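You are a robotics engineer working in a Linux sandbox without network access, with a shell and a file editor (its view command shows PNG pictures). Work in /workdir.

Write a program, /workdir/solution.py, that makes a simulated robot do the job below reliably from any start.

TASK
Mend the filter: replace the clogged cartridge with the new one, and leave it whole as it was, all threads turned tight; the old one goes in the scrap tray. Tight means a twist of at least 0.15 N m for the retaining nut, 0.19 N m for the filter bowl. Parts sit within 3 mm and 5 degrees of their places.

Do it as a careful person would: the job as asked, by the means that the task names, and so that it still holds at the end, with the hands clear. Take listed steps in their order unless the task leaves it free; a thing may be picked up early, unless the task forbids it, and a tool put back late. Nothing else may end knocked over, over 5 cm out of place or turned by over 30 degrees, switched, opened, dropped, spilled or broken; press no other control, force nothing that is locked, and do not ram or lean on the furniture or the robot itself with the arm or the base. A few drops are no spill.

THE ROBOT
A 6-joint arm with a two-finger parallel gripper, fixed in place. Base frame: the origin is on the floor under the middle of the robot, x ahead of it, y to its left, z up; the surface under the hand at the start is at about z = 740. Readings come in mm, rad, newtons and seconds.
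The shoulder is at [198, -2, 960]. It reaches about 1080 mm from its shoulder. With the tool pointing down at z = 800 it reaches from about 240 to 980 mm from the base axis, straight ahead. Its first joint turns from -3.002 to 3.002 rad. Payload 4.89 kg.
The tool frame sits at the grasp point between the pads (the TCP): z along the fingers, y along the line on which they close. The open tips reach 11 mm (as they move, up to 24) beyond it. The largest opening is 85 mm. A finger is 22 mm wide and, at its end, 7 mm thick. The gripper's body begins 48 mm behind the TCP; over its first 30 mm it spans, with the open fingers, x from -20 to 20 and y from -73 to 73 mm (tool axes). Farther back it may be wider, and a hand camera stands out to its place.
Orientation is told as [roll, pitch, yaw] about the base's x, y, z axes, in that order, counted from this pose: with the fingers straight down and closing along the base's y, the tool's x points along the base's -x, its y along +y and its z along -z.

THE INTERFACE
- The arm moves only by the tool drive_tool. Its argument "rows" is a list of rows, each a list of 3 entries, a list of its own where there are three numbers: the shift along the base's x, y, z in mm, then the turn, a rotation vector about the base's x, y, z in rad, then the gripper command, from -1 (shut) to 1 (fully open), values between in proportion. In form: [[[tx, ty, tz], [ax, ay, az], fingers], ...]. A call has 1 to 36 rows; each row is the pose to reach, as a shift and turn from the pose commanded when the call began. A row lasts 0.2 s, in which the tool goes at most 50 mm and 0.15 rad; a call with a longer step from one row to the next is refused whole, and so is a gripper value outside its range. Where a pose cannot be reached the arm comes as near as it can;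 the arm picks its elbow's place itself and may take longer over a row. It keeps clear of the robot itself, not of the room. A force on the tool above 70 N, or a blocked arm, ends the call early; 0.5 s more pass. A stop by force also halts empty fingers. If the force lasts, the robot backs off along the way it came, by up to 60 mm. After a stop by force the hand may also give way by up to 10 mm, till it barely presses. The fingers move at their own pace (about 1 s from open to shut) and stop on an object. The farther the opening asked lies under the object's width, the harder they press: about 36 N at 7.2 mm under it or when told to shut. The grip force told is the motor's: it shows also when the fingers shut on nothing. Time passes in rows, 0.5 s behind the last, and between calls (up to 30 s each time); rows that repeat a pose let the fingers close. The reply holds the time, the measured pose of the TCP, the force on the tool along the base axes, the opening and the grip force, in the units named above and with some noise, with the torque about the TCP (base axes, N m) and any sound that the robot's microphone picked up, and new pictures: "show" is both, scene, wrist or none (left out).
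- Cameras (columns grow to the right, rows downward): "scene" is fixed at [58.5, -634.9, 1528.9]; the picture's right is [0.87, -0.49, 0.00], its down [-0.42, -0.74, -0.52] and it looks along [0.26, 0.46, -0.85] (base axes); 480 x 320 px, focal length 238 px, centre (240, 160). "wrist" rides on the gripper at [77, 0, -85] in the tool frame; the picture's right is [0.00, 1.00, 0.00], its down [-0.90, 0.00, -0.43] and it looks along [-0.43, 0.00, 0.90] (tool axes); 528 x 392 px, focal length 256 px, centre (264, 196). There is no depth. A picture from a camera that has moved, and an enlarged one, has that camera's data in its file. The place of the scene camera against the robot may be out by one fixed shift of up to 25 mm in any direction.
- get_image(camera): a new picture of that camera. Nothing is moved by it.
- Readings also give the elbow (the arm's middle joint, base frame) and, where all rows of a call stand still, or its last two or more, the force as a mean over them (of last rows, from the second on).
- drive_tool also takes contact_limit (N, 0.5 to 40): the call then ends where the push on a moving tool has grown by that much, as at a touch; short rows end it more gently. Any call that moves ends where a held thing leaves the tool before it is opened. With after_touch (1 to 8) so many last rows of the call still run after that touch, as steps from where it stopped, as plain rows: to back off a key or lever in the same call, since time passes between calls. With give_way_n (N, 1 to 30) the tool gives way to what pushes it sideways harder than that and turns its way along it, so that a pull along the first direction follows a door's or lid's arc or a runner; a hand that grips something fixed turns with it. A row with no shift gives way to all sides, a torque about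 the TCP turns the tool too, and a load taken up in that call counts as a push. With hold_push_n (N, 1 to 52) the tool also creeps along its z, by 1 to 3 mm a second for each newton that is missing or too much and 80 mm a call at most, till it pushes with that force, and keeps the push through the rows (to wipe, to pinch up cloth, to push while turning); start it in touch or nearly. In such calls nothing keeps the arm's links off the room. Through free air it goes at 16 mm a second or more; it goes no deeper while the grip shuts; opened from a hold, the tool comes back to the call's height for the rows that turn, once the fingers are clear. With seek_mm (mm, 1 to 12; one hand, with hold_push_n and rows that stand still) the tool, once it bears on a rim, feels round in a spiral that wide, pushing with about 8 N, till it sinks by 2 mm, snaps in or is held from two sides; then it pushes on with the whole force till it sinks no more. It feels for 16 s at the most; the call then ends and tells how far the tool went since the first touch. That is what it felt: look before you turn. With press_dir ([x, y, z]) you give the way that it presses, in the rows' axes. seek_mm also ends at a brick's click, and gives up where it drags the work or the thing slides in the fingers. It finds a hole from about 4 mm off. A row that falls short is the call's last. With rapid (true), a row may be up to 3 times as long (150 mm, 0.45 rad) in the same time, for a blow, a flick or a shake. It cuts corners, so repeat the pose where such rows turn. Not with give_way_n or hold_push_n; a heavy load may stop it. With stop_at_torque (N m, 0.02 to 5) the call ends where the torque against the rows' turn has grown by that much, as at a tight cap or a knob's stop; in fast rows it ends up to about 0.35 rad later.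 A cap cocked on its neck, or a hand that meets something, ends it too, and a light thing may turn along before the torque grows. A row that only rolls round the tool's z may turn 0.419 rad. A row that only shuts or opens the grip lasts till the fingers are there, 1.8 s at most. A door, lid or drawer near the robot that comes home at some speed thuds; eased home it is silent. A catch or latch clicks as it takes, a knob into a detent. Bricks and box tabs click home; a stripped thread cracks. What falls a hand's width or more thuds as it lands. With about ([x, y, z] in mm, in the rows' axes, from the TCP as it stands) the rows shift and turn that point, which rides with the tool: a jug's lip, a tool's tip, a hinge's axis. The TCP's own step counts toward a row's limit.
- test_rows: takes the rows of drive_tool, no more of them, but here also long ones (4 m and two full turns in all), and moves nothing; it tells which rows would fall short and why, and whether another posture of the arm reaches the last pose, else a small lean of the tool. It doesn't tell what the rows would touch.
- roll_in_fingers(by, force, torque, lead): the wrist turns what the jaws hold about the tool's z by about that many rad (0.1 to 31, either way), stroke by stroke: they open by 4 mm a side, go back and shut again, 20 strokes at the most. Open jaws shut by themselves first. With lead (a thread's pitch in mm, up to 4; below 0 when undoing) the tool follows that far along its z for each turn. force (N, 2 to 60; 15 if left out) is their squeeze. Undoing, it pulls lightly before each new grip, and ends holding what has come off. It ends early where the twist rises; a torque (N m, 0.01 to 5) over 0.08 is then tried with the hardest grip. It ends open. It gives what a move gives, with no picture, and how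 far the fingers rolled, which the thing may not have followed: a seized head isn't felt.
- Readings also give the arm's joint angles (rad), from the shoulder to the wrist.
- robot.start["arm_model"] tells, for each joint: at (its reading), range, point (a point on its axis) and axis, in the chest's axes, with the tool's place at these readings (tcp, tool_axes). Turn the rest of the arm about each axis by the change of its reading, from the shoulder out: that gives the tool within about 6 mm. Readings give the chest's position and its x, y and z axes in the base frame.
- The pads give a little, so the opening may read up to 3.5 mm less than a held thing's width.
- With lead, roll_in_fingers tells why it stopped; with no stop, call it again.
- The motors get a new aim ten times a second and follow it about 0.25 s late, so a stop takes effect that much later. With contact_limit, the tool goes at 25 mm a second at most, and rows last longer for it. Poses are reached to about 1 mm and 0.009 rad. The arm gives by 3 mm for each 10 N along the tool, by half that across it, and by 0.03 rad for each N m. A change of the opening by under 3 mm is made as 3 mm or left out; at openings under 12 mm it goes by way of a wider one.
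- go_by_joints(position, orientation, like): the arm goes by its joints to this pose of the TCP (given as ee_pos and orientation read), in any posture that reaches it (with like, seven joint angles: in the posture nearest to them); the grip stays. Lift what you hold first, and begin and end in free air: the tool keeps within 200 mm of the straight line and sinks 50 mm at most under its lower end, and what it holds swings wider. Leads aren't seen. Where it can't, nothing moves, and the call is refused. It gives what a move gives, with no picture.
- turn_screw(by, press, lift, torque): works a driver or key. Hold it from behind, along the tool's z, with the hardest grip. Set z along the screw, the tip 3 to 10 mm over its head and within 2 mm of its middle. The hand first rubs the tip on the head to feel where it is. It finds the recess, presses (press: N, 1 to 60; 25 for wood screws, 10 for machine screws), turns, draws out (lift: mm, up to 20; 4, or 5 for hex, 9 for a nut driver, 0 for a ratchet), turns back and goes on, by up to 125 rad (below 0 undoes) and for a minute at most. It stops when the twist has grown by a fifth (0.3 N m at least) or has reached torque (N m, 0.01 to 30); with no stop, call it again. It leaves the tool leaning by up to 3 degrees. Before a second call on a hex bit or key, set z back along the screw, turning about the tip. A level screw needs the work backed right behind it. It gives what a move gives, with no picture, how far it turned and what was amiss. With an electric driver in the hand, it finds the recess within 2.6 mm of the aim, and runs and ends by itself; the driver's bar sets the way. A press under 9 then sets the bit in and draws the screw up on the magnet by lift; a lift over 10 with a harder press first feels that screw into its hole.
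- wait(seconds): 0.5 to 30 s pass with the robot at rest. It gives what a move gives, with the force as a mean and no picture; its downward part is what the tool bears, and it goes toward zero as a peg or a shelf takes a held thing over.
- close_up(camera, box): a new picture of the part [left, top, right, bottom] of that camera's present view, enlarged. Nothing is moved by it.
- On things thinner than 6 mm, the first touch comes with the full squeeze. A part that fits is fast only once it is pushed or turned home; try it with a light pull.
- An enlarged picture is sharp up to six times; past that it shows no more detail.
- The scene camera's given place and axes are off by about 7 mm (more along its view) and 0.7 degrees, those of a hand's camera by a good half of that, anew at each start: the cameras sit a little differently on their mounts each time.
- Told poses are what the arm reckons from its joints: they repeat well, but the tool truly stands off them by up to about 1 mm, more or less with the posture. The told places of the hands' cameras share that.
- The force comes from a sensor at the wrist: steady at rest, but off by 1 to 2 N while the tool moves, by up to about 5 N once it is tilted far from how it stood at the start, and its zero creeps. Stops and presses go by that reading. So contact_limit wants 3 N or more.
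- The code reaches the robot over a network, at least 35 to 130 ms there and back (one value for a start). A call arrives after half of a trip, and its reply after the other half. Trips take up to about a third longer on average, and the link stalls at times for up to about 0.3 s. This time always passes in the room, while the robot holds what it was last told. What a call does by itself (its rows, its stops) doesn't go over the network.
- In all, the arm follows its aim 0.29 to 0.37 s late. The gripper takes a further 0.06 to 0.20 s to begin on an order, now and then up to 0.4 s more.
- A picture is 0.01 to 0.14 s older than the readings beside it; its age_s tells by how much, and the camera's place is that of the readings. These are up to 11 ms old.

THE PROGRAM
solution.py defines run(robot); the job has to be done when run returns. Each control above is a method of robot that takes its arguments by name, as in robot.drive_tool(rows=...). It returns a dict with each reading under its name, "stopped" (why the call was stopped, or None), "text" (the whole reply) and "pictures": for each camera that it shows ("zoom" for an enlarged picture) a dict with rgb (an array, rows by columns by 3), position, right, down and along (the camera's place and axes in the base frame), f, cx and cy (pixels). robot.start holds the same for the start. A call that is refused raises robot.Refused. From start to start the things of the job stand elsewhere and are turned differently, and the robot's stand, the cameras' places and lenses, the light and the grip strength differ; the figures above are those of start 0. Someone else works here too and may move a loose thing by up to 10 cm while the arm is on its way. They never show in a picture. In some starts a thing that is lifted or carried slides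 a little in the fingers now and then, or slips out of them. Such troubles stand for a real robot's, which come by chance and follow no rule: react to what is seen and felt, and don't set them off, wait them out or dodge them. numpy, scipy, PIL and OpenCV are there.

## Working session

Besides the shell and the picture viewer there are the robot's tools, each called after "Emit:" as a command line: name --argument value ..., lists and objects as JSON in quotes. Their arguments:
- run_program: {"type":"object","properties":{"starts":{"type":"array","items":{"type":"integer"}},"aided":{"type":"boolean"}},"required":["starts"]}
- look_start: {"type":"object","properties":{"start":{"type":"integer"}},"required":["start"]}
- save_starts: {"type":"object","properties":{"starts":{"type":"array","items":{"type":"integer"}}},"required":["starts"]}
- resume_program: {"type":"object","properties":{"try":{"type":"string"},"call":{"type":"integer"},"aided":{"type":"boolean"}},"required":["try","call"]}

Start 0 reads:
time: 0.0
ee_pos: [188.1, -492.6, 1125.1]
orientation: [-0.002, 0.0, 0.0]
force: [0.0, 0.0, 0.0]
ft_torque: [0.0, 0.0, 0.0]
grip_width: 85.0
grasp_force: 0.0
joint angles: [-1.583, -0.002, 0.0, 1.62, 1.618, 1.571, -1.583]
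elbow: [66.9, 1.0, 1385.2]
chest position: [-0.0, -0.0, 959.9]
chest axes: [[1.0, 0.0, 0.0], [0.0, 1.0, 0.0], [0.0, 0.0, 1.0]]
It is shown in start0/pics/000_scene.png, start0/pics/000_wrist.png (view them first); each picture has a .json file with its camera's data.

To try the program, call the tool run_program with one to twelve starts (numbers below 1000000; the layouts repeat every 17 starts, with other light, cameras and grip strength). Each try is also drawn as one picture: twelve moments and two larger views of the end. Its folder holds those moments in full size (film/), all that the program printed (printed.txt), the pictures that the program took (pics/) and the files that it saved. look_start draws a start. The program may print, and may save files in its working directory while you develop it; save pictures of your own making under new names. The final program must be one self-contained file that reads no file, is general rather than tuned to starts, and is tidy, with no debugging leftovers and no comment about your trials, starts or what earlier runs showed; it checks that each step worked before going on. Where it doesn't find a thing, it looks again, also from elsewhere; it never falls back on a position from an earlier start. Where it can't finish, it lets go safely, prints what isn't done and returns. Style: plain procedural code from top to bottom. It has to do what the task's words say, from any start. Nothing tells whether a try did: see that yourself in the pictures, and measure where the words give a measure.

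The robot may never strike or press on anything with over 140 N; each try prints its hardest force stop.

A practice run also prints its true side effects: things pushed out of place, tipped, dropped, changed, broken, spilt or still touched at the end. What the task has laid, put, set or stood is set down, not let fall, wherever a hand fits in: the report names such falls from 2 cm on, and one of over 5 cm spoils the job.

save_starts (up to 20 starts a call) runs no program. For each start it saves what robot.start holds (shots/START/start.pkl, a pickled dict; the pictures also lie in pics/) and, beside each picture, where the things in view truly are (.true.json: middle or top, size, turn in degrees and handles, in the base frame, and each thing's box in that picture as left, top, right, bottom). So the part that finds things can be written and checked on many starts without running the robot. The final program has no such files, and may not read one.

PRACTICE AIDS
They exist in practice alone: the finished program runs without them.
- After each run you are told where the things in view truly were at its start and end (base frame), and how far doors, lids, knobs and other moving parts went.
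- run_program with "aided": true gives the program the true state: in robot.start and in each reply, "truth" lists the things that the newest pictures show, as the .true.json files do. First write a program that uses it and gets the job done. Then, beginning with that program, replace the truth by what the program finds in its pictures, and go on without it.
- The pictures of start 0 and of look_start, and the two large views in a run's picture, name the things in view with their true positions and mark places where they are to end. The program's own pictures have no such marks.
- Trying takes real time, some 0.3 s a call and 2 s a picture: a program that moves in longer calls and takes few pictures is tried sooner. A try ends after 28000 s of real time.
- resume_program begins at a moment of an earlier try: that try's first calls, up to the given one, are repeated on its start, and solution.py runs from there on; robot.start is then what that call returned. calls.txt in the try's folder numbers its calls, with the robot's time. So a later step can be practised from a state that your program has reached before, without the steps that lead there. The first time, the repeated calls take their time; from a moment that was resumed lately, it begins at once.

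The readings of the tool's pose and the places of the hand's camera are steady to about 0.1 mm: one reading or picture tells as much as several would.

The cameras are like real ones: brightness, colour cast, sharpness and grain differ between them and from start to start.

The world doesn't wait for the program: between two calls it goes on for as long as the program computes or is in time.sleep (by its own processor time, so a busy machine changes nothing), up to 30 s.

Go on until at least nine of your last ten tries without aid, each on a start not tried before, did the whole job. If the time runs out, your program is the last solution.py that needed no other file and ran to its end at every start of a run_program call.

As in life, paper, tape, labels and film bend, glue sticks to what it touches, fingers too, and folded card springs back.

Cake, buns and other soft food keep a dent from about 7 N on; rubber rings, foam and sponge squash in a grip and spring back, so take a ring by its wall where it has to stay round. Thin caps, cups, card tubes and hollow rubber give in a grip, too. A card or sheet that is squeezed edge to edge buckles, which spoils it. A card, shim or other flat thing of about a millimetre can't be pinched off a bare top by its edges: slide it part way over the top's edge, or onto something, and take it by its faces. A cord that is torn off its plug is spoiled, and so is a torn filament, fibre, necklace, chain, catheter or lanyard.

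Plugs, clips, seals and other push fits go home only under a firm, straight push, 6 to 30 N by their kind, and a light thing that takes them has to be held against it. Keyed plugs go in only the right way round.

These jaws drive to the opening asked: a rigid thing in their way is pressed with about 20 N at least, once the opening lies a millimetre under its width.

```bash
cd /workdir; ls -laR . | head -50; cat start0/pics/*.json
```

```text
.:
total 16
drwxr-xr-x  4 agent agent 4096 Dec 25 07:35 .
drwxr-xr-x 22 root  root  4096 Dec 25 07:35 ..
drwxr-xr-x  2 agent agent 4096 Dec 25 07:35 pics
drwxr-xr-x  3 agent agent 4096 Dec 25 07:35 start0

./pics:
total 8
drwxr-xr-x 2 agent agent 4096 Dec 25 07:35 .
drwxr-xr-x 4 agent agent 4096 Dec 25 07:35 ..

./start0:
total 12
drwxr-xr-x 3 agent agent 4096 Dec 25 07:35 .
drwxr-xr-x 4 agent agent 4096 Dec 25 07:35 ..
drwxr-xr-x 2 agent agent 4096 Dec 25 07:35 pics

./start0/pics:
total 492
drwxr-xr-x 2 agent agent   4096 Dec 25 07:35 .
drwxr-xr-x 3 agent agent   4096 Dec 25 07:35 ..
-rw-r--r-- 1 agent agent    195 Jan  1  1970 000_scene.json
-rw-r--r-- 1 agent agent 219161 Jan  1  1970 000_scene.png
-rw-r--r-- 1 agent agent    196 Jan  1  1970 000_wrist.json
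-rw-r--r-- 1 agent agent 262888 Jan  1  1970 000_wrist.png
{"position": [58.5, -634.9, 1528.9], "right": [0.872, -0.4895, 0.0], "down": [-0.4171, -0.7431, -0.5233], "along": [0.2561, 0.4563, -0.8522], "f": 238.2, "cx": 240.0, "cy": 160.0, "age_s": 0.066}{"position": [110.8, -492.7, 1209.2], "right": [0.0005, 1.0, -0.0003], "down": [0.9023, -0.0003, 0.4312], "along": [0.4312, -0.0005, -0.9023], "f": 255.7, "cx": 264.0, "cy": 196.0, "age_s": 0.036}
```

View /workdir/start0/pics/000_scene.png

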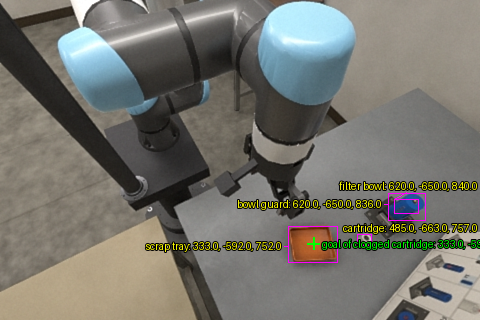

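View /workdir/start0/pics/000_wrist.png

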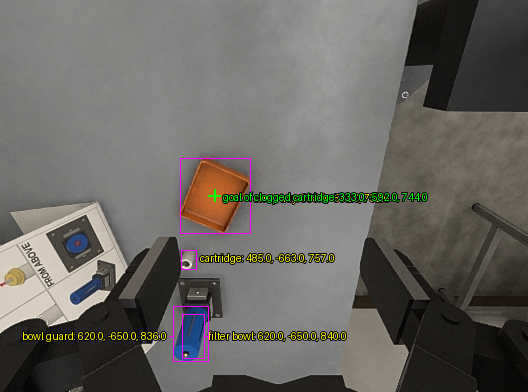

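Emit:
save_starts --starts '[0,1,2,3,4,5,6,7,8,9,10,11,12,13,14,15,16]'

```text
shots/0: start.pkl, pics/000_scene.true.json, pics/000_wrist.true.json
shots/1: start.pkl, pics/000_scene.true.json, pics/000_wrist.true.json
shots/2: start.pkl, pics/000_scene.true.json, pics/000_wrist.true.json
shots/3: start.pkl, pics/000_scene.true.json, pics/000_wrist.true.json
shots/4: start.pkl, pics/000_scene.true.json, pics/000_wrist.true.json
shots/5: start.pkl, pics/000_scene.true.json, pics/000_wrist.true.json
shots/6: start.pkl, pics/000_scene.true.json, pics/000_wrist.true.json
shots/7: start.pkl, pics/000_scene.true.json, pics/000_wrist.true.json
shots/8: start.pkl, pics/000_scene.true.json, pics/000_wrist.true.json
shots/9: start.pkl, pics/000_scene.true.json, pics/000_wrist.true.json
shots/10: start.pkl, pics/000_scene.true.json, pics/000_wrist.true.json
shots/11: start.pkl, pics/000_scene.true.json, pics/000_wrist.true.json
shots/12: start.pkl, pics/000_scene.true.json, pics/000_wrist.true.json
shots/13: start.pkl, pics/000_scene.true.json, pics/000_wrist.true.json
shots/14: start.pkl, pics/000_scene.true.json, pics/000_wrist.true.json
shots/15: start.pkl, pics/000_scene.true.json, pics/000_wrist.true.json
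shots/16: start.pkl, pics/000_scene.true.json, pics/000_wrist.true.json
```

```bash
cd /workdir; ls -R shots | head -30; cat shots/0/pics/*.true.json; nproc; free -g; python3 -V; python3 -c "import cv2, scipy, numpy; print(cv2.__version__, scipy.__version__, numpy.__version__)"
```

```text
shots:
0
1
10
11
12
13
14
15
16
2
3
4
5
6
7
8
9

shots/0:
pics
start.pkl

shots/0/pics:
000_scene.json
000_scene.png
000_scene.true.json
000_wrist.json
000_wrist.png
000_wrist.true.json
{"time_s": 0.0, "things": [{"name": "cartridge", "centre": [485.0, -663.0, 757.0], "size": [27.0, 27.0, 34.0], "yaw": 47.0, "tilt": 0, "foot_top_z": [740.0, 774.0], "box": [357, 234, 371, 245]}, {"name": "filter bowl", "centre": [620.0, -650.0, 840.0], "size": [44.0, 44.0, 100.0], "yaw": 180.0, "tilt": 0, "foot_top_z": [790.0, 890.0], "box": [394, 199, 418, 213]}, {"name": "bowl guard", "centre": [620.0, -650.0, 836.0], "size": [51.0, 51.0, 92.0], "yaw": 180.0, "tilt": 0, "foot_top_z": [790.0, 882.0], "box": [388, 193, 425, 220]}, {"name": "scrap tray", "top": [333.0, -592.0, 744.0], "size": [124.0, 94.0], "yaw": 154.0}, {"name": "scrap tray", "centre": [333.0, -592.0, 752.0], "size": [130.0, 100.0, 25.0], "yaw": 154.0, "tilt": 0, "foot_top_z": [740.0, 765.0], "box": [288, 226, 337, 262]}]}{"time_s": 0.0, "things": [{"name": "cartridge", "centre": [485.0, -663.0, 757.0], "size": [27.0, 27.0, 34.0], "yaw": 47.0, "tilt": 0, "foot_top_z": [740.0, 774.0], "box": [181, 250, 196, 269]}, {"name": "filter bowl", "centre": [620.0, -650.0, 840.0], "size": [44.0, 44.0, 100.0], "yaw": 180.0, "tilt": 0, "foot_top_z": [790.0, 890.0], "box": [182, 314, 204, 358]}, {"name": "bowl guard", "centre": [620.0, -650.0, 836.0], "size": [51.0, 51.0, 92.0], "yaw": 180.0, "tilt": 0, "foot_top_z": [790.0, 882.0], "box": [173, 306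, 208, 361]}, {"name": "scrap tray", "top": [333.0, -592.0, 744.0], "size": [124.0, 94.0], "yaw": 154.0}, {"name": "scrap tray", "centre": [333.0, -592.0, 752.0], "size": [130.0, 100.0, 25.0], "yaw": 154.0, "tilt": 0, "foot_top_z": [740.0, 765.0], "box": [180, 158, 250, 233]}]}2
               total        used        free      shared  buff/cache   available
Mem:               3           0           3           0           0           3
Swap:              0           0           0
Python 3.13.15
4.12.0 1.16.1 2.3.5
```

```bash
cd /workdir; cat > tools_show.py <<'E'
import pickle, json, numpy as np
from PIL import Image
s=pickle.load(open('shots/0/start.pkl','rb'))
for k,v in s.items():
    if k!='pictures': print(k, v)
for i in range(17):
    s=pickle.load(open(f'shots/{i}/start.pkl','rb'))
    print(i, s['ee_pos'], s['orientation'], s['chest_position'] if 'chest_position' in s else '', s['pictures']['scene']['position'], s['pictures']['wrist']['f'])
    seen=set()
    for c in ('scene','wrist'):
        for t in json.load(open(f'shots/{i}/pics/000_{c}.true.json'))['things']:
            if 'centre' in t and t['name'] not in seen:
                seen.add(t['name']); print('    ',c,t['name'],t['centre'],t['size'],t['yaw'],t['foot_top_z'])
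for c in ('scene','wrist'):
    ims=[Image.open(f'shots/{i}/pics/000_{c}.png') for i in range(17)]
    w,h=ims[0].size
    for part,(a,b) in enumerate([(0,9),(9,17)]):
        M=Image.new('RGB',(w*3,h*3))
        for j,im in enumerate(ims[a:b]): M.paste(im,((j%3)*w,(j//3)*h))
        M.save(f'pics/m_{c}{part}.png')
E
python3 tools_show.py
```

```text
stopped None
text time: 0.0
ee_pos: [188.1, -492.6, 1125.1]
orientation: [-0.002, 0.0, 0.0]
force: [0.0, 0.0, 0.0]
ft_torque: [0.0, 0.0, 0.0]
grip_width: 85.0
grasp_force: 0.0
joint angles: [-1.583, -0.002, 0.0, 1.62, 1.618, 1.571, -1.583]
elbow: [66.9, 1.0, 1385.2]
chest position: [-0.0, -0.0, 959.9]
chest axes: [[1.0, 0.0, 0.0], [0.0, 1.0, 0.0], [0.0, 0.0, 1.0]]
time 0.0
ee_pos [188.1, -492.6, 1125.1]
orientation [-0.002, 0.0, 0.0]
force [0.0, 0.0, 0.0]
ft_torque [0.0, 0.0, 0.0]
grip_width 85.0
grasp_force 0.0
joint angles [-1.583, -0.002, 0.0, 1.62, 1.618, 1.571, -1.583]
elbow [66.9, 1.0, 1385.2]
chest position [-0.0, -0.0, 959.9]
chest axes [[1.0, 0.0, 0.0], [0.0, 1.0, 0.0], [0.0, 0.0, 1.0]]
arm_model {'at': [-1.58249, -0.00192, 0.0, 1.61879, 1.61809, 1.57097, -1.58284], 'range': [[-2.96706, 2.96706], [-1.65806, 1.95477], [0.0, 0.0], [0.03491, 2.86234], [-1.15192, 4.76475], [-2.96706, 2.96706], [-3.05433, 3.05433]], 'point': [[60.0, 0.0, 0.0], [198.0, -1.6, 0.0], [198.0, -1.6, 0.0], [67.0, 0.8, 425.0], [62.4, -390.8, 407.0], [189.4, -392.3, 407.0], [188.2, -492.4, 307.1]], 'axis': [[0.0, 0.0, 1.0], [0.9999, -0.0118, 0.0], [0.0, 0.0, 0.0], [0.9999, -0.0118, 0.0], [-0.9999, 0.0118, 0.0], [0.0118, 0.9999, -0.0012], [-0.0002, -0.0012, -1.0]], 'slides': [False, False, False, False, False, False, False], 'tcp': [188.2, -492.6, 165.0], 'tool_axes': [[-1.0, -0.0003, 0.0002], [-0.0003, 1.0, -0.0012], [-0.0002, -0.0012, -1.0]]}
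0 [188.1, -492.6, 1125.1] [-0.002, 0.0, 0.0]  [  58.5 -634.9 1528.9] 255.7
     scene cartridge [485.0, -663.0, 757.0] [27.0, 27.0, 34.0] 47.0 [740.0, 774.0]
     scene filter bowl [620.0, -650.0, 840.0] [44.0, 44.0, 100.0] 180.0 [790.0, 890.0]
     scene bowl guard [620.0, -650.0, 836.0] [51.0, 51.0, 92.0] 180.0 [790.0, 882.0]
     scene scrap tray [333.0, -592.0, 752.0] [130.0, 100.0, 25.0] 154.0 [740.0, 765.0]
1 [230.6, -424.9, 1072.9] [0.002, 0.0, 0.0]  [ 399.4  467.4 1390.6] 255.7
     scene cartridge [257.0, -619.0, 757.0] [27.0, 27.0, 34.0] 70.0 [740.0, 774.0]
     scene filter bowl [470.0, -700.0, 840.0] [44.0, 44.0, 100.0] 180.0 [790.0, 890.0]
     scene bowl guard [470.0, -700.0, 836.0] [51.0, 51.0, 92.0] -180.0 [790.0, 882.0]
2 [359.8, -451.0, 1113.8] [0.0, 0.0, 0.0]  [ 378.9  625.6 1389.7] 255.7
     scene cartridge [389.0, -553.0, 757.0] [27.0, 27.0, 34.0] 143.0 [740.0, 774.0]
     scene filter bowl [470.0, -700.0, 840.0] [44.0, 44.0, 100.0] 180.0 [790.0, 890.0]
     scene bowl guard [470.0, -700.0, 836.0] [51.0, 51.0, 92.0] 180.0 [790.0, 882.0]
3 [-29.4, -560.1, 1094.4] [-0.002, -0.002, 0.0]  [ 237.1  472.9 1388.7] 255.7
     scene cartridge [438.0, -584.0, 757.0] [27.0, 27.0, 34.0] 170.0 [740.0, 774.0]
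     scene bowl guard [620.0, -650.0, 836.0] [51.0, 51.0, 92.0] 180.0 [790.0, 882.0]
4 [314.4, -296.3, 1097.6] [-0.002, 0.002, 0.002]  [ 400.1  618.9 1385.7] 255.7
     scene cartridge [351.0, -665.0, 757.0] [27.0, 27.0, 34.0] -132.0 [740.0, 774.0]
     scene filter bowl [520.0, -700.0, 840.0] [44.0, 44.0, 100.0] 180.0 [790.0, 890.0]
     scene bowl guard [520.0, -700.0, 836.0] [51.0, 51.0, 92.0] 180.0 [790.0, 882.0]
     scene clogged cartridge [520.0, -700.0, 824.0] [27.0, 27.0, 34.0] 180.0 [807.0, 841.0]
5 [233.6, 469.2, 1088.3] [0.0, 0.0, -0.002]  [ 221.7 -622.1 1379.5] 255.7
     scene cartridge [536.0, 321.0, 757.0] [27.0, 27.0, 34.0] 111.0 [740.0, 774.0]
     scene filter bowl [600.0, 470.0, 840.0] [44.0, 44.0, 100.0] -90.0 [790.0, 890.0]
     scene bowl guard [600.0, 470.0, 836.0] [51.0, 51.0, 92.0] -90.0 [790.0, 882.0]
6 [502.3, 276.1, 1134.1] [0.0, -0.002, 0.002]  [ 240.6 -632.3 1378.1] 255.7
     scene cartridge [480.0, 388.0, 757.0] [27.0, 27.0, 34.0] -19.0 [740.0, 774.0]
     scene filter bowl [600.0, 570.0, 840.0] [44.0, 44.0, 100.0] -90.0 [790.0, 890.0]
     scene bowl guard [600.0, 570.0, 836.0] [51.0, 51.0, 92.0] -90.0 [790.0, 882.0]
     scene scrap tray [618.0, 234.0, 752.0] [130.0, 100.0, 25.0] 17.0 [740.0, 765.0]
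7 [76.2, -592.6, 1106.0] [0.002, 0.002, 0.002]  [ 214.1 -504.9 1365. ] 255.7
     scene cartridge [414.0, -685.0, 757.0] [27.0, 27.0, 34.0] 143.0 [740.0, 774.0]
     scene filter bowl [520.0, -650.0, 840.0] [44.0, 44.0, 100.0] 180.0 [790.0, 890.0]
     scene bowl guard [520.0, -650.0, 836.0] [51.0, 51.0, 92.0] 180.0 [790.0, 882.0]
     scene scrap tray [276.0, -503.0, 752.0] [130.0, 100.0, 25.0] -175.0 [740.0, 765.0]
8 [-109.9, -768.3, 1024.2] [0.0, 0.0, 0.0]  [  49.5 -663.3 1366.8] 255.7
     scene cartridge [380.0, -724.0, 757.0] [27.0, 27.0, 34.0] -69.0 [740.0, 774.0]
     scene filter bowl [570.0, -650.0, 840.0] [44.0, 44.0, 100.0] 180.0 [790.0, 890.0]
     scene bowl guard [570.0, -650.0, 836.0] [51.0, 51.0, 92.0] 180.0 [790.0, 882.0]
9 [266.5, 405.4, 1113.3] [0.0, 0.0, -0.002]  [ 212.  -620.4 1384.8] 255.7
     scene cartridge [602.0, 162.0, 757.0] [27.0, 27.0, 34.0] -29.0 [740.0, 774.0]
     scene filter bowl [600.0, 470.0, 840.0] [44.0, 44.0, 100.0] -90.0 [790.0, 890.0]
     scene bowl guard [600.0, 470.0, 836.0] [51.0, 51.0, 92.0] -90.0 [790.0, 882.0]
10 [423.2, 403.3, 1084.1] [0.0, 0.0, 0.0]  [  73.7 -628.6 1388.2] 255.7
     scene cartridge [569.0, 335.0, 757.0] [27.0, 27.0, 34.0] 138.0 [740.0, 774.0]
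     scene filter bowl [600.0, 470.0, 840.0] [44.0, 44.0, 100.0] -90.0 [790.0, 890.0]
     scene bowl guard [600.0, 470.0, 836.0] [51.0, 51.0, 92.0] -90.0 [790.0, 882.0]
11 [-188.8, -752.4, 1046.2] [0.0, 0.0, 0.0]  [ 217.4 -515.5 1368.1] 255.7
     scene cartridge [398.0, -544.0, 757.0] [27.0, 27.0, 34.0] -18.0 [740.0, 774.0]
     scene filter bowl [470.0, -650.0, 840.0] [44.0, 44.0, 100.0] 180.0 [790.0, 890.0]
     scene bowl guard [470.0, -650.0, 836.0] [51.0, 51.0, 92.0] 180.0 [790.0, 882.0]
     scene solenoid valve [-450.0, -695.0, 770.0] [22.0, 54.0, 59.0] -172.0 [740.0, 799.0]
     scene blanking block [-515.0, -700.0, 755.0] [22.0, 54.0, 30.0] -175.0 [740.0, 770.0]
12 [413.5, 280.0, 1053.0] [0.0, 0.002, 0.002]  [ 408.5 -629.  1373. ] 255.7
     scene cartridge [513.0, 273.0, 757.0] [27.0, 27.0, 34.0] 53.0 [740.0, 774.0]
     scene bowl guard [600.0, 470.0, 836.0] [51.0, 51.0, 92.0] -90.0 [790.0, 882.0]
     scene scrap tray [641.0, 176.0, 752.0] [130.0, 100.0, 25.0] -94.0 [740.0, 765.0]
13 [143.2, 487.8, 1072.8] [0.0, 0.002, 0.0]  [ 227.6 -470.1 1545.1] 255.7
     scene cartridge [697.0, 608.0, 757.0] [27.0, 27.0, 34.0] -81.0 [740.0, 774.0]
     scene bowl guard [600.0, 570.0, 836.0] [51.0, 51.0, 92.0] -90.0 [790.0, 882.0]
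14 [367.0, -384.8, 1079.4] [0.0, 0.0, 0.0]  [ 389.7  618.7 1400. ] 255.7
     scene cartridge [348.0, -585.0, 757.0] [27.0, 27.0, 34.0] 100.0 [740.0, 774.0]
     scene filter bowl [520.0, -700.0, 840.0] [44.0, 44.0, 100.0] 180.0 [790.0, 890.0]
     scene bowl guard [520.0, -700.0, 836.0] [51.0, 51.0, 92.0] 180.0 [790.0, 882.0]
     scene clogged cartridge [520.0, -700.0, 824.0] [27.0, 27.0, 34.0] 180.0 [807.0, 841.0]
15 [187.2, -477.6, 1132.7] [-0.002, 0.002, 0.003]  [ 385.5 -507.  1368.2] 255.7
     scene cartridge [190.0, -738.0, 757.0] [27.0, 27.0, 34.0] -51.0 [740.0, 774.0]
     scene filter bowl [420.0, -650.0, 840.0] [44.0, 44.0, 100.0] 180.0 [790.0, 890.0]
     scene bowl guard [420.0, -650.0, 836.0] [51.0, 51.0, 92.0] 180.0 [790.0, 882.0]
     scene scrap tray [238.0, -574.0, 752.0] [130.0, 100.0, 25.0] 111.0 [740.0, 765.0]
16 [496.3, -291.0, 1092.2] [0.0, 0.0, 0.0]  [  73.2 -656.8 1374.5] 255.7
     scene cartridge [342.0, -791.0, 757.0] [27.0, 27.0, 34.0] -145.0 [740.0, 774.0]
     scene bowl guard [520.0, -750.0, 836.0] [51.0, 51.0, 92.0] 180.0 [790.0, 882.0]
```

View /workdir/pics/m_scene0.png

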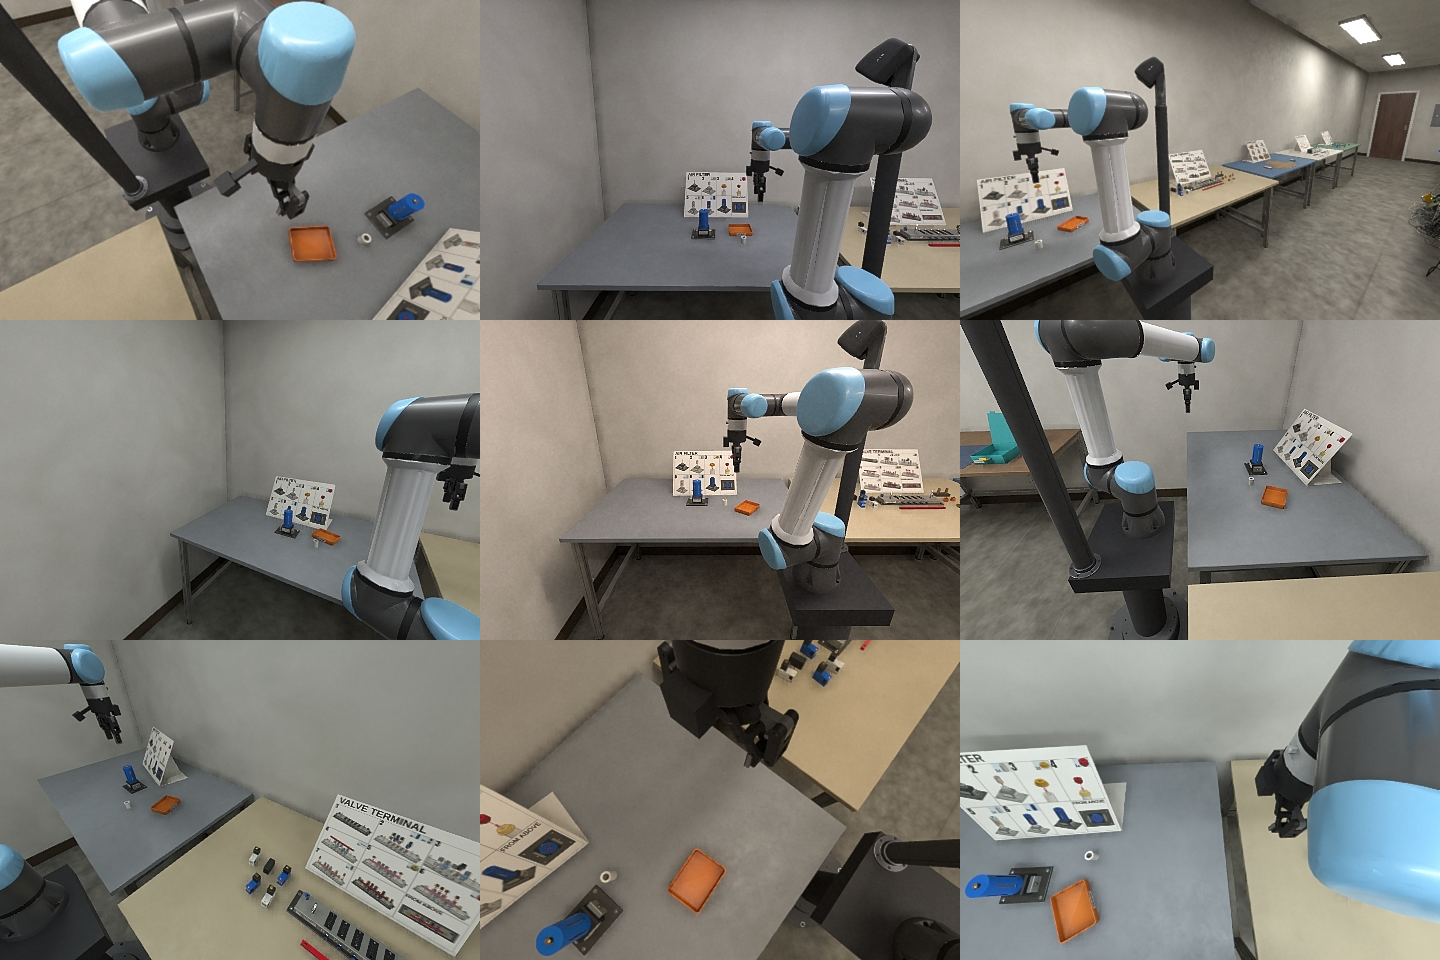

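View /workdir/pics/m_wrist0.png

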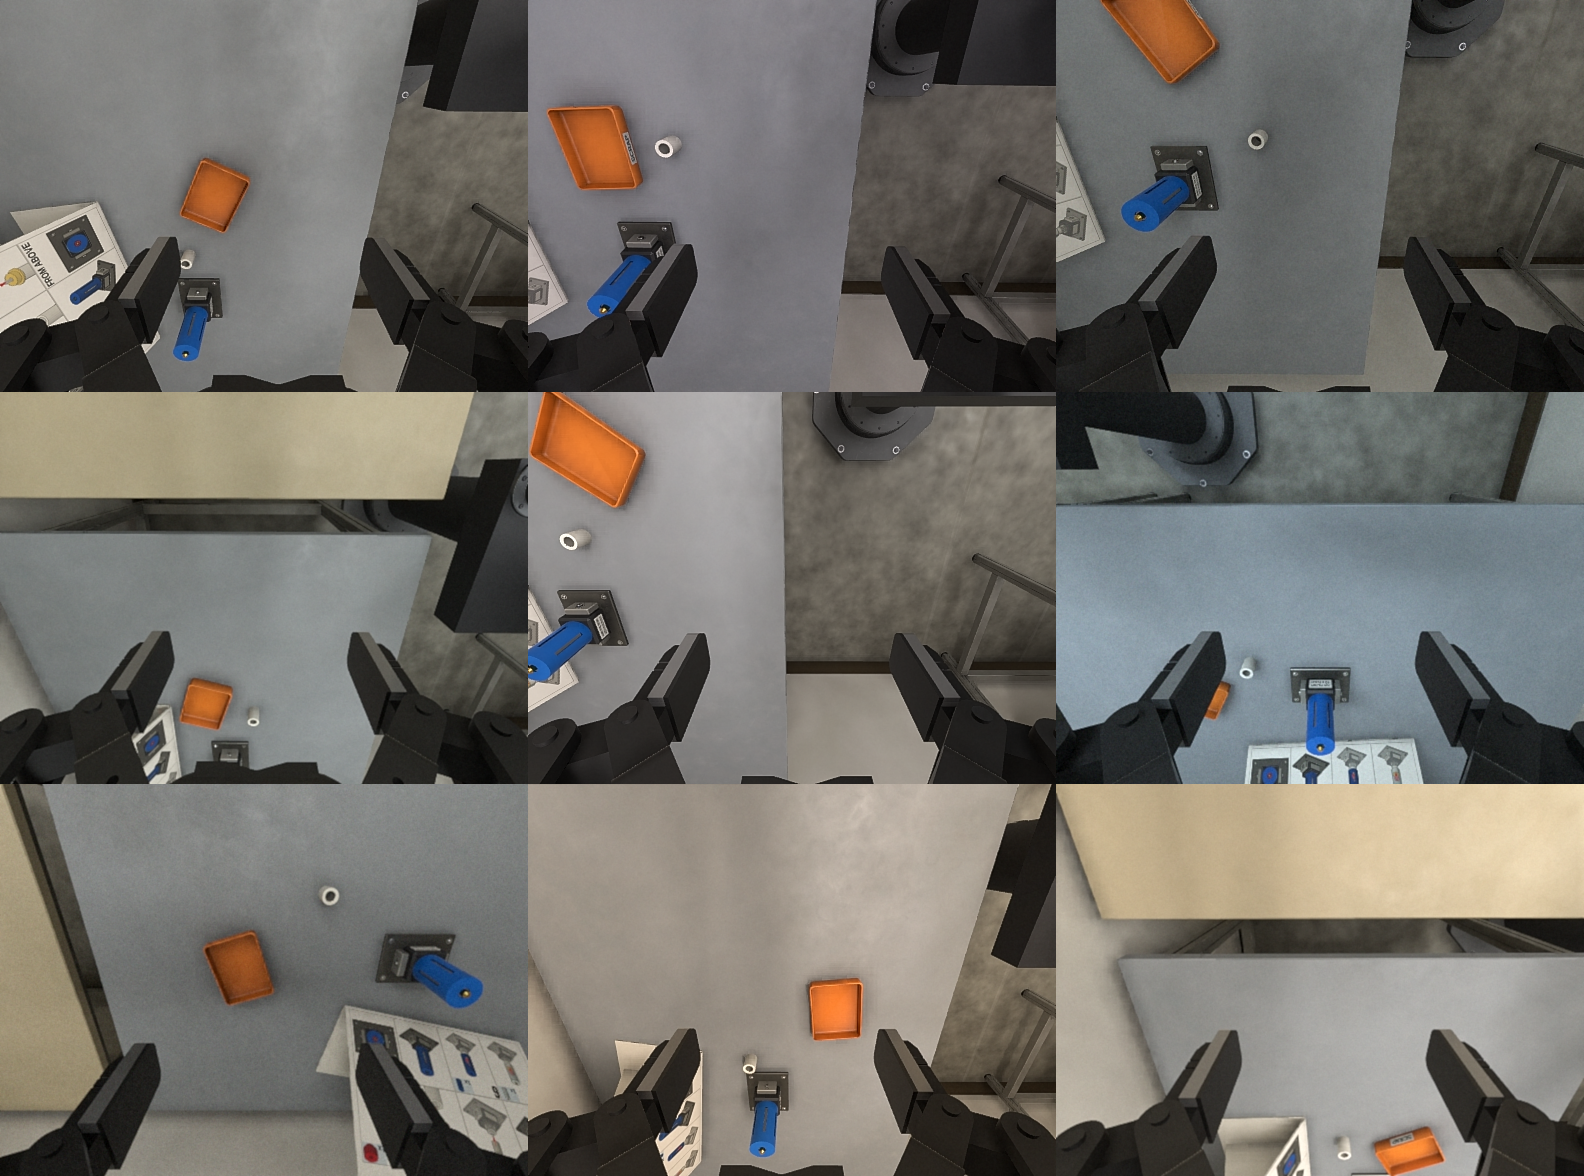

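View /workdir/pics/m_scene1.png

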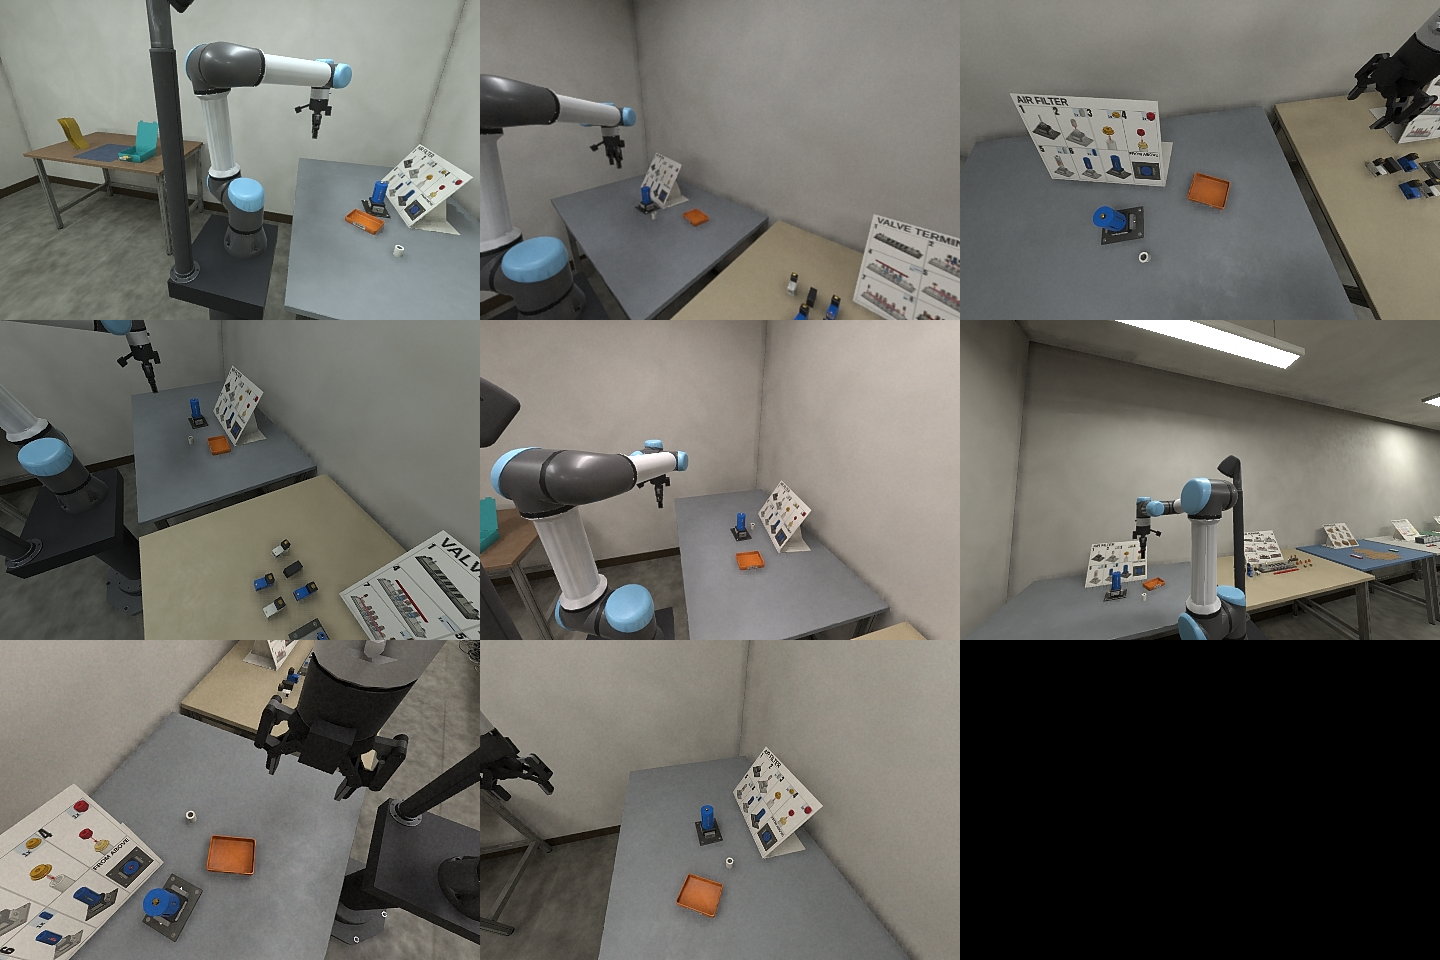

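View /workdir/pics/m_wrist1.png

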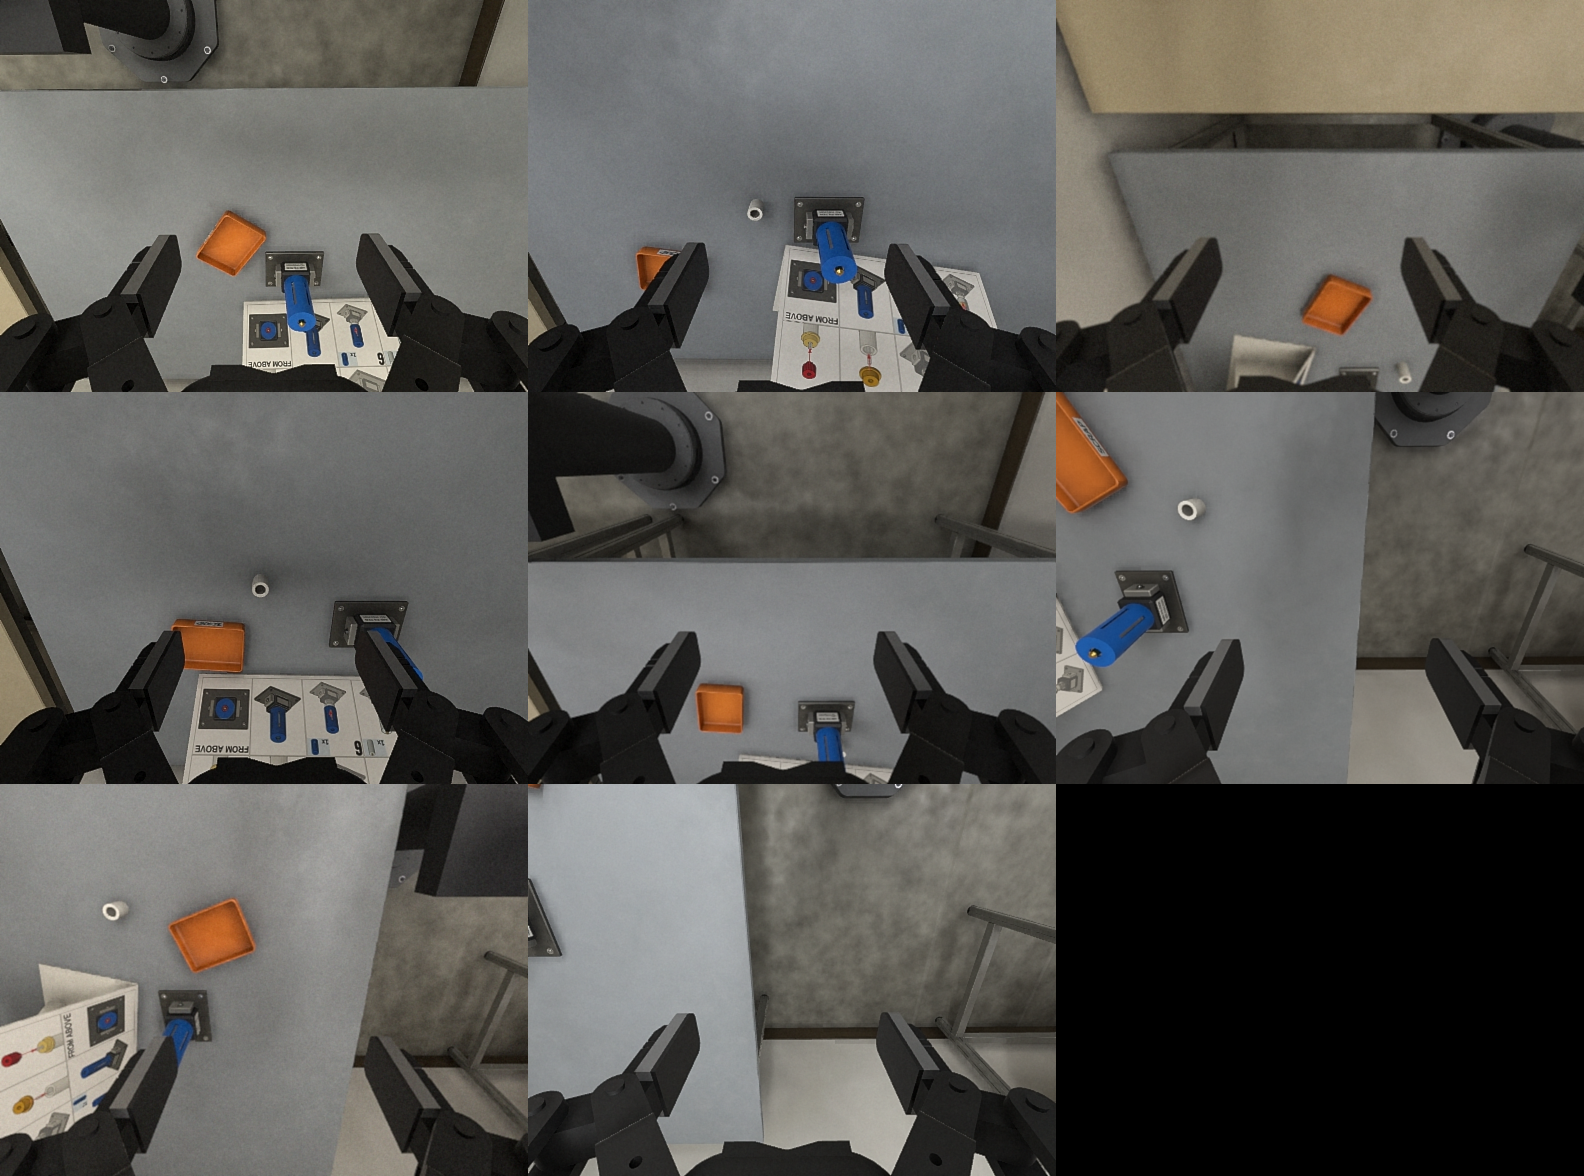

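```bash
cd /workdir; mkdir -p dev; cat > dev/base.py <<'E'
import numpy as np, cv2, pickle
from scipy.spatial.transform import Rotation as Rot
from PIL import Image

R0 = np.array([[-1.,0,0],[0,1,0],[0,0,-1]])
S = {}
def rot_of(r): return Rot.from_euler('xyz', r['orientation']).as_matrix() @ R0
def init(robot):
    S['r']=robot.start; S['p']=np.array(robot.start['ee_pos'],float); S['R']=rot_of(robot.start); S['g']=1.0; S['n']=0
def brief(r, tag=''):
    print(tag, 't',r['time'],'p',r['ee_pos'],'o',r['orientation'],'F',r['force'],'T',r['ft_torque'],'w',r['grip_width'],'gf',r['grasp_force'],'stop',r['stopped'])
def toolR(yaw, pitch=0.0):
    return Rot.from_euler('z',yaw).as_matrix() @ Rot.from_euler('y',pitch).as_matrix() @ R0
def move(robot, p=None, R=None, g=None, step=40, hold=1, tag='', **kw):
    p = S['p'] if p is None else np.array(p,float); R = S['R'] if R is None else R; g = S['g'] if g is None else g
    d = p-S['p']; w = Rot.from_matrix(R@S['R'].T).as_rotvec()
    n = max(1,int(np.ceil(max(np.linalg.norm(d)/step, np.linalg.norm(w)/0.14))))
    rows=[[list(map(float,d*k/n)), list(map(float,w*k/n)), float(g)] for k in range(1,n+1)]
    rows += [rows[-1]]*hold
    r = robot.drive_tool(rows=rows[:36], **kw)
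    S['r']=r; S['g']=g
    if r['stopped']: S['p']=np.array(r['ee_pos'],float); S['R']=rot_of(r)
    else: S['p']=p; S['R']=R
    brief(r,tag)
    return r
def snap(robot, name, cam='wrist', box=None):
    r = robot.get_image(camera=cam) if box is None else robot.close_up(camera=cam, box=box)
    pic = list(r['pictures'].values())[0]
    pickle.dump(dict(pic=pic, truth=r.get('truth'), r={k:v for k,v in S['r'].items() if k!='pictures'}), open(name+'.pkl','wb'))
    Image.fromarray(pic['rgb']).save(name+'.png')
    return pic
E
cat dev/base.py > solution.py; cat >> solution.py <<'E'
def run(robot):
    init(robot)
    print(robot.start.get('truth'))
    r=move(robot,[520,470,1080],toolR(0,-0.5))
    print(r['text']); print(r.keys())
    p=snap(robot,'a')
    print(p.keys())
    snap(robot,'a1',box=[100,50,428,294])
    r=move(robot,[600,470,980],toolR(0,-0.3))
    snap(robot,'b')
    r=move(robot,[600,470,940],toolR(0,0))
    snap(robot,'c')
    r=move(robot,[500,470,940],toolR(0,0))
    snap(robot,'d')
    r=move(robot,[490,470,840],toolR(0,-0.6))
    snap(robot,'e')
    print(robot.get_image(camera='wrist')['text'])
E
```

```text
(no output)
```

Emit:
run_program --starts '[10]' --aided true

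```text
start 10: the program ran to its end; ended at 10 s after 12 calls; force stops 0; side effects: none; picture: runs/002_start10/film.png
truly, at the start (base frame, mm): cartridge middle [569.0, 335.0, 757.0], turned 138.0 degrees; filter bowl middle [600.0, 470.0, 840.0], turned -90.0 degrees; bowl guard middle [600.0, 470.0, 836.0], turned -90.0 degrees; scrap tray top [722.0, 150.0, 744.0], turned -99.0 degrees
truly, at the end (base frame, mm): cartridge middle [569.0, 335.0, 757.0], turned 138.0 degrees; baffle middle [600.0, 470.0, 846.0], turned -90.0 degrees; filter bowl middle [600.0, 470.0, 840.0], turned -90.0 degrees; bowl guard middle [600.0, 470.0, 836.0], turned -90.0 degrees; clogged cartridge middle [600.0, 470.0, 824.0], turned -90.0 degrees; scrap tray top [722.0, 150.0, 744.0], turned -99.0 degrees; leaflet middle [787.0, 580.0, 873.0], turned -100.0 degrees; scrap tray middle [722.0, 150.0, 752.0], turned -99.0 degrees
[{'name': 'cartridge', 'centre': [569.0, 335.0, 757.0], 'size': [27.0, 27.0, 34.0], 'yaw': 138.0, 'tilt': 0, 'foot_top_z': [740.0, 774.0]}, {'name': 'filter bowl', 'centre': [600.0, 470.0, 840.0], 'size': [44.0, 44.0, 100.0], 'yaw': -90.0, 'tilt': 0, 'foot_top_z': [790.0, 890.0]}, {'name': 'bowl guard', 'centre': [600.0, 470.0, 836.0], 'size': [51.0, 51.0, 92.0], 'yaw': -90.0, 'tilt': 0, 'foot_top_z': [790.0, 882.0]}, {'name': 'scrap tray', 'top': [722.0, 150.0, 744.0], 'size': [124.0, 94.0], 'yaw': -99.0}]
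 t 1.9 p [519.2, 470.1, 1080.4] o [-0.002, -0.497, 0.0] F [0.1, 1.2, -0.7] T [-0.13, -0.07, -0.06] w 85.3 gf 0.1 stop None
time: 1.9
ee_pos: [519.2, 470.1, 1080.4]
orientation: [-0.002, -0.497, 0.0]
force: [0.1, 1.2, -0.7]
ft_torque: [-0.13, -0.07, -0.06]
grip_width: 85.3
grasp_force: 0.1
joint angles: [0.709, 0.239, 0.0, 1.637, 2.267, 1.888, 0.646]
elbow: [131.9, 71.2, 1373.0]
joints allow a turn about the tool's z of: [2.269, -3.665]
chest position: [-0.1, 0.1, 959.9]
chest axes: [[1.0, 0.0, 0.0], [0.0, 1.0, 0.0], [0.0, 0.0, 1.0]]
dict_keys(['stopped', 'text', 'time', 'ee_pos', 'orientation', 'force', 'ft_torque', 'grip_width', 'grasp_force', 'joint angles', 'elbow', "joints allow a turn about the tool's z of", 'chest position', 'chest axes', 'truth', 'pictures'])
dict_keys(['position', 'right', 'down', 'along', 'f', 'cx', 'cy', 'age_s', 'rgb'])
 t 4.1 p [600.3, 469.7, 979.7] o [-0.004, -0.3, -0.004] F [0.0, 0.0, 0.4] T [0.02, 0.0, 0.01] w 85.3 gf 0.2 stop None
 t 5.9 p [599.4, 469.7, 940.2] o [0.0, -0.003, -0.002] F [0.0, 0.2, 0.2] T [-0.04, 0.02, 0.01] w 85.3 gf 0.1 stop None
 t 7.8 p [499.7, 469.9, 939.9] o [0.0, -0.005, -0.002] F [0.5, -0.3, 0.6] T [0.06, 0.07, 0.0] w 85.3 gf 0.0 stop None
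 t 10.0 p [489.4, 470.0, 840.1] o [0.002, -0.597, -0.002] F [0.3, 0.0, -0.4] T [0.05, 0.0, 0.02] w 85.3 gf 0.1 stop None
taken
```

```bash
cd /workdir; ls -R runs/002_start10 | head -60; cat runs/002_start10/calls.txt
```

```text
runs/002_start10:
a.pkl
a.png
a1.pkl
a1.png
b.pkl
b.png
c.pkl
c.png
calls.txt
d.pkl
d.png
e.pkl
e.png
film
film.png
pics
printed.txt
solution.py

runs/002_start10/film:
00_0s.png
01_0s.png
02_0s.png
03_6s.png
04_6s.png
05_6s.png
06_6s.png
07_6s.png
08_6s.png
09_10s.png
10_10s.png
11_10s.png

runs/002_start10/pics:
000_scene.json
000_scene.png
000_wrist.json
000_wrist.png
002_wrist.json
002_wrist.png
003_zoom.json
003_zoom.png
005_wrist.json
005_wrist.png
008_wrist.json
008_wrist.png
010_wrist.json
010_wrist.png
012_wrist.json
012_wrist.png
013_wrist.json
013_wrist.png
1 1.9 s drive_tool
2 1.9 s get_image
3 2.2 s close_up
4 4.1 s drive_tool
5 4.2 s get_image
6 5.9 s drive_tool
7 6.0 s get_image
8 7.8 s drive_tool
9 7.9 s get_image
10 10.0 s drive_tool
11 10.1 s get_image
12 10.3 s get_image
```

View /workdir/runs/002_start10/film.png

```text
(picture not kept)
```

```bash
cd /workdir; cat > dev/mont.py <<'E'
import sys
from PIL import Image
def mont(out, files, cols=2, scale=1.0, rot=0):
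    ims=[Image.open(f).convert('RGB') for f in files]
    ims=[i.resize((int(i.width*scale),int(i.height*scale)),Image.LANCZOS).rotate(rot,expand=True) for i in ims]
    w=max(i.width for i in ims); h=max(i.height for i in ims)
    M=Image.new('RGB',(w*cols,h*((len(ims)+cols-1)//cols)))
    for j,im in enumerate(ims): M.paste(im,((j%cols)*w,(j//cols)*h))
    M.save(out)
if __name__=='__main__':
    mont(sys.argv[1], sys.argv[5:], int(sys.argv[2]), float(sys.argv[3]), int(sys.argv[4]))
E
cd runs/002_start10; python3 ../../dev/mont.py ../../pics/m.png 3 1 180 a.png a1.png b.png c.png d.png e.png; python3 -c "
import pickle
for n in 'a a1 b c d e'.split():
    d=pickle.load(open(n+'.pkl','rb')); print(n,d['pic']['rgb'].shape,d['pic']['f'],d['pic']['cx'],d['pic']['cy'])
for t in d['truth']: print(t)"
```

```text
a (392, 528, 3) 255.7 264.0 196.0
a1 (392, 528, 3) 410.8 264.0 234.6
b (392, 528, 3) 255.7 264.0 196.0
c (392, 528, 3) 255.7 264.0 196.0
d (392, 528, 3) 255.7 264.0 196.0
e (392, 528, 3) 255.7 264.0 196.0
{'name': 'cartridge', 'centre': [569.0, 335.0, 757.0], 'size': [27.0, 27.0, 34.0], 'yaw': 138.0, 'tilt': 0, 'foot_top_z': [740.0, 774.0]}
{'name': 'baffle', 'centre': [600.0, 470.0, 846.0], 'size': [33.0, 33.0, 11.0], 'yaw': -90.0, 'tilt': 0, 'foot_top_z': [841.0, 852.0]}
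{'name': 'filter bowl', 'centre': [600.0, 470.0, 840.0], 'size': [44.0, 44.0, 100.0], 'yaw': -90.0, 'tilt': 0, 'foot_top_z': [790.0, 890.0]}
{'name': 'bowl guard', 'centre': [600.0, 470.0, 836.0], 'size': [51.0, 51.0, 92.0], 'yaw': -90.0, 'tilt': 0, 'foot_top_z': [790.0, 882.0]}
{'name': 'clogged cartridge', 'centre': [600.0, 470.0, 824.0], 'size': [27.0, 27.0, 34.0], 'yaw': -90.0, 'tilt': 0, 'foot_top_z': [807.0, 841.0]}
{'name': 'scrap tray', 'top': [722.0, 150.0, 744.0], 'size': [124.0, 94.0], 'yaw': -99.0}
{'name': 'leaflet', 'centre': [787.0, 580.0, 873.0], 'size': [420.0, 193.0, 265.0], 'yaw': -100.0, 'tilt': 0, 'foot_top_z': [740.0, 1005.0]}
{'name': 'scrap tray', 'centre': [722.0, 150.0, 752.0], 'size': [130.0, 100.0, 25.0], 'yaw': -99.0, 'tilt': 0, 'foot_top_z': [740.0, 765.0]}
```

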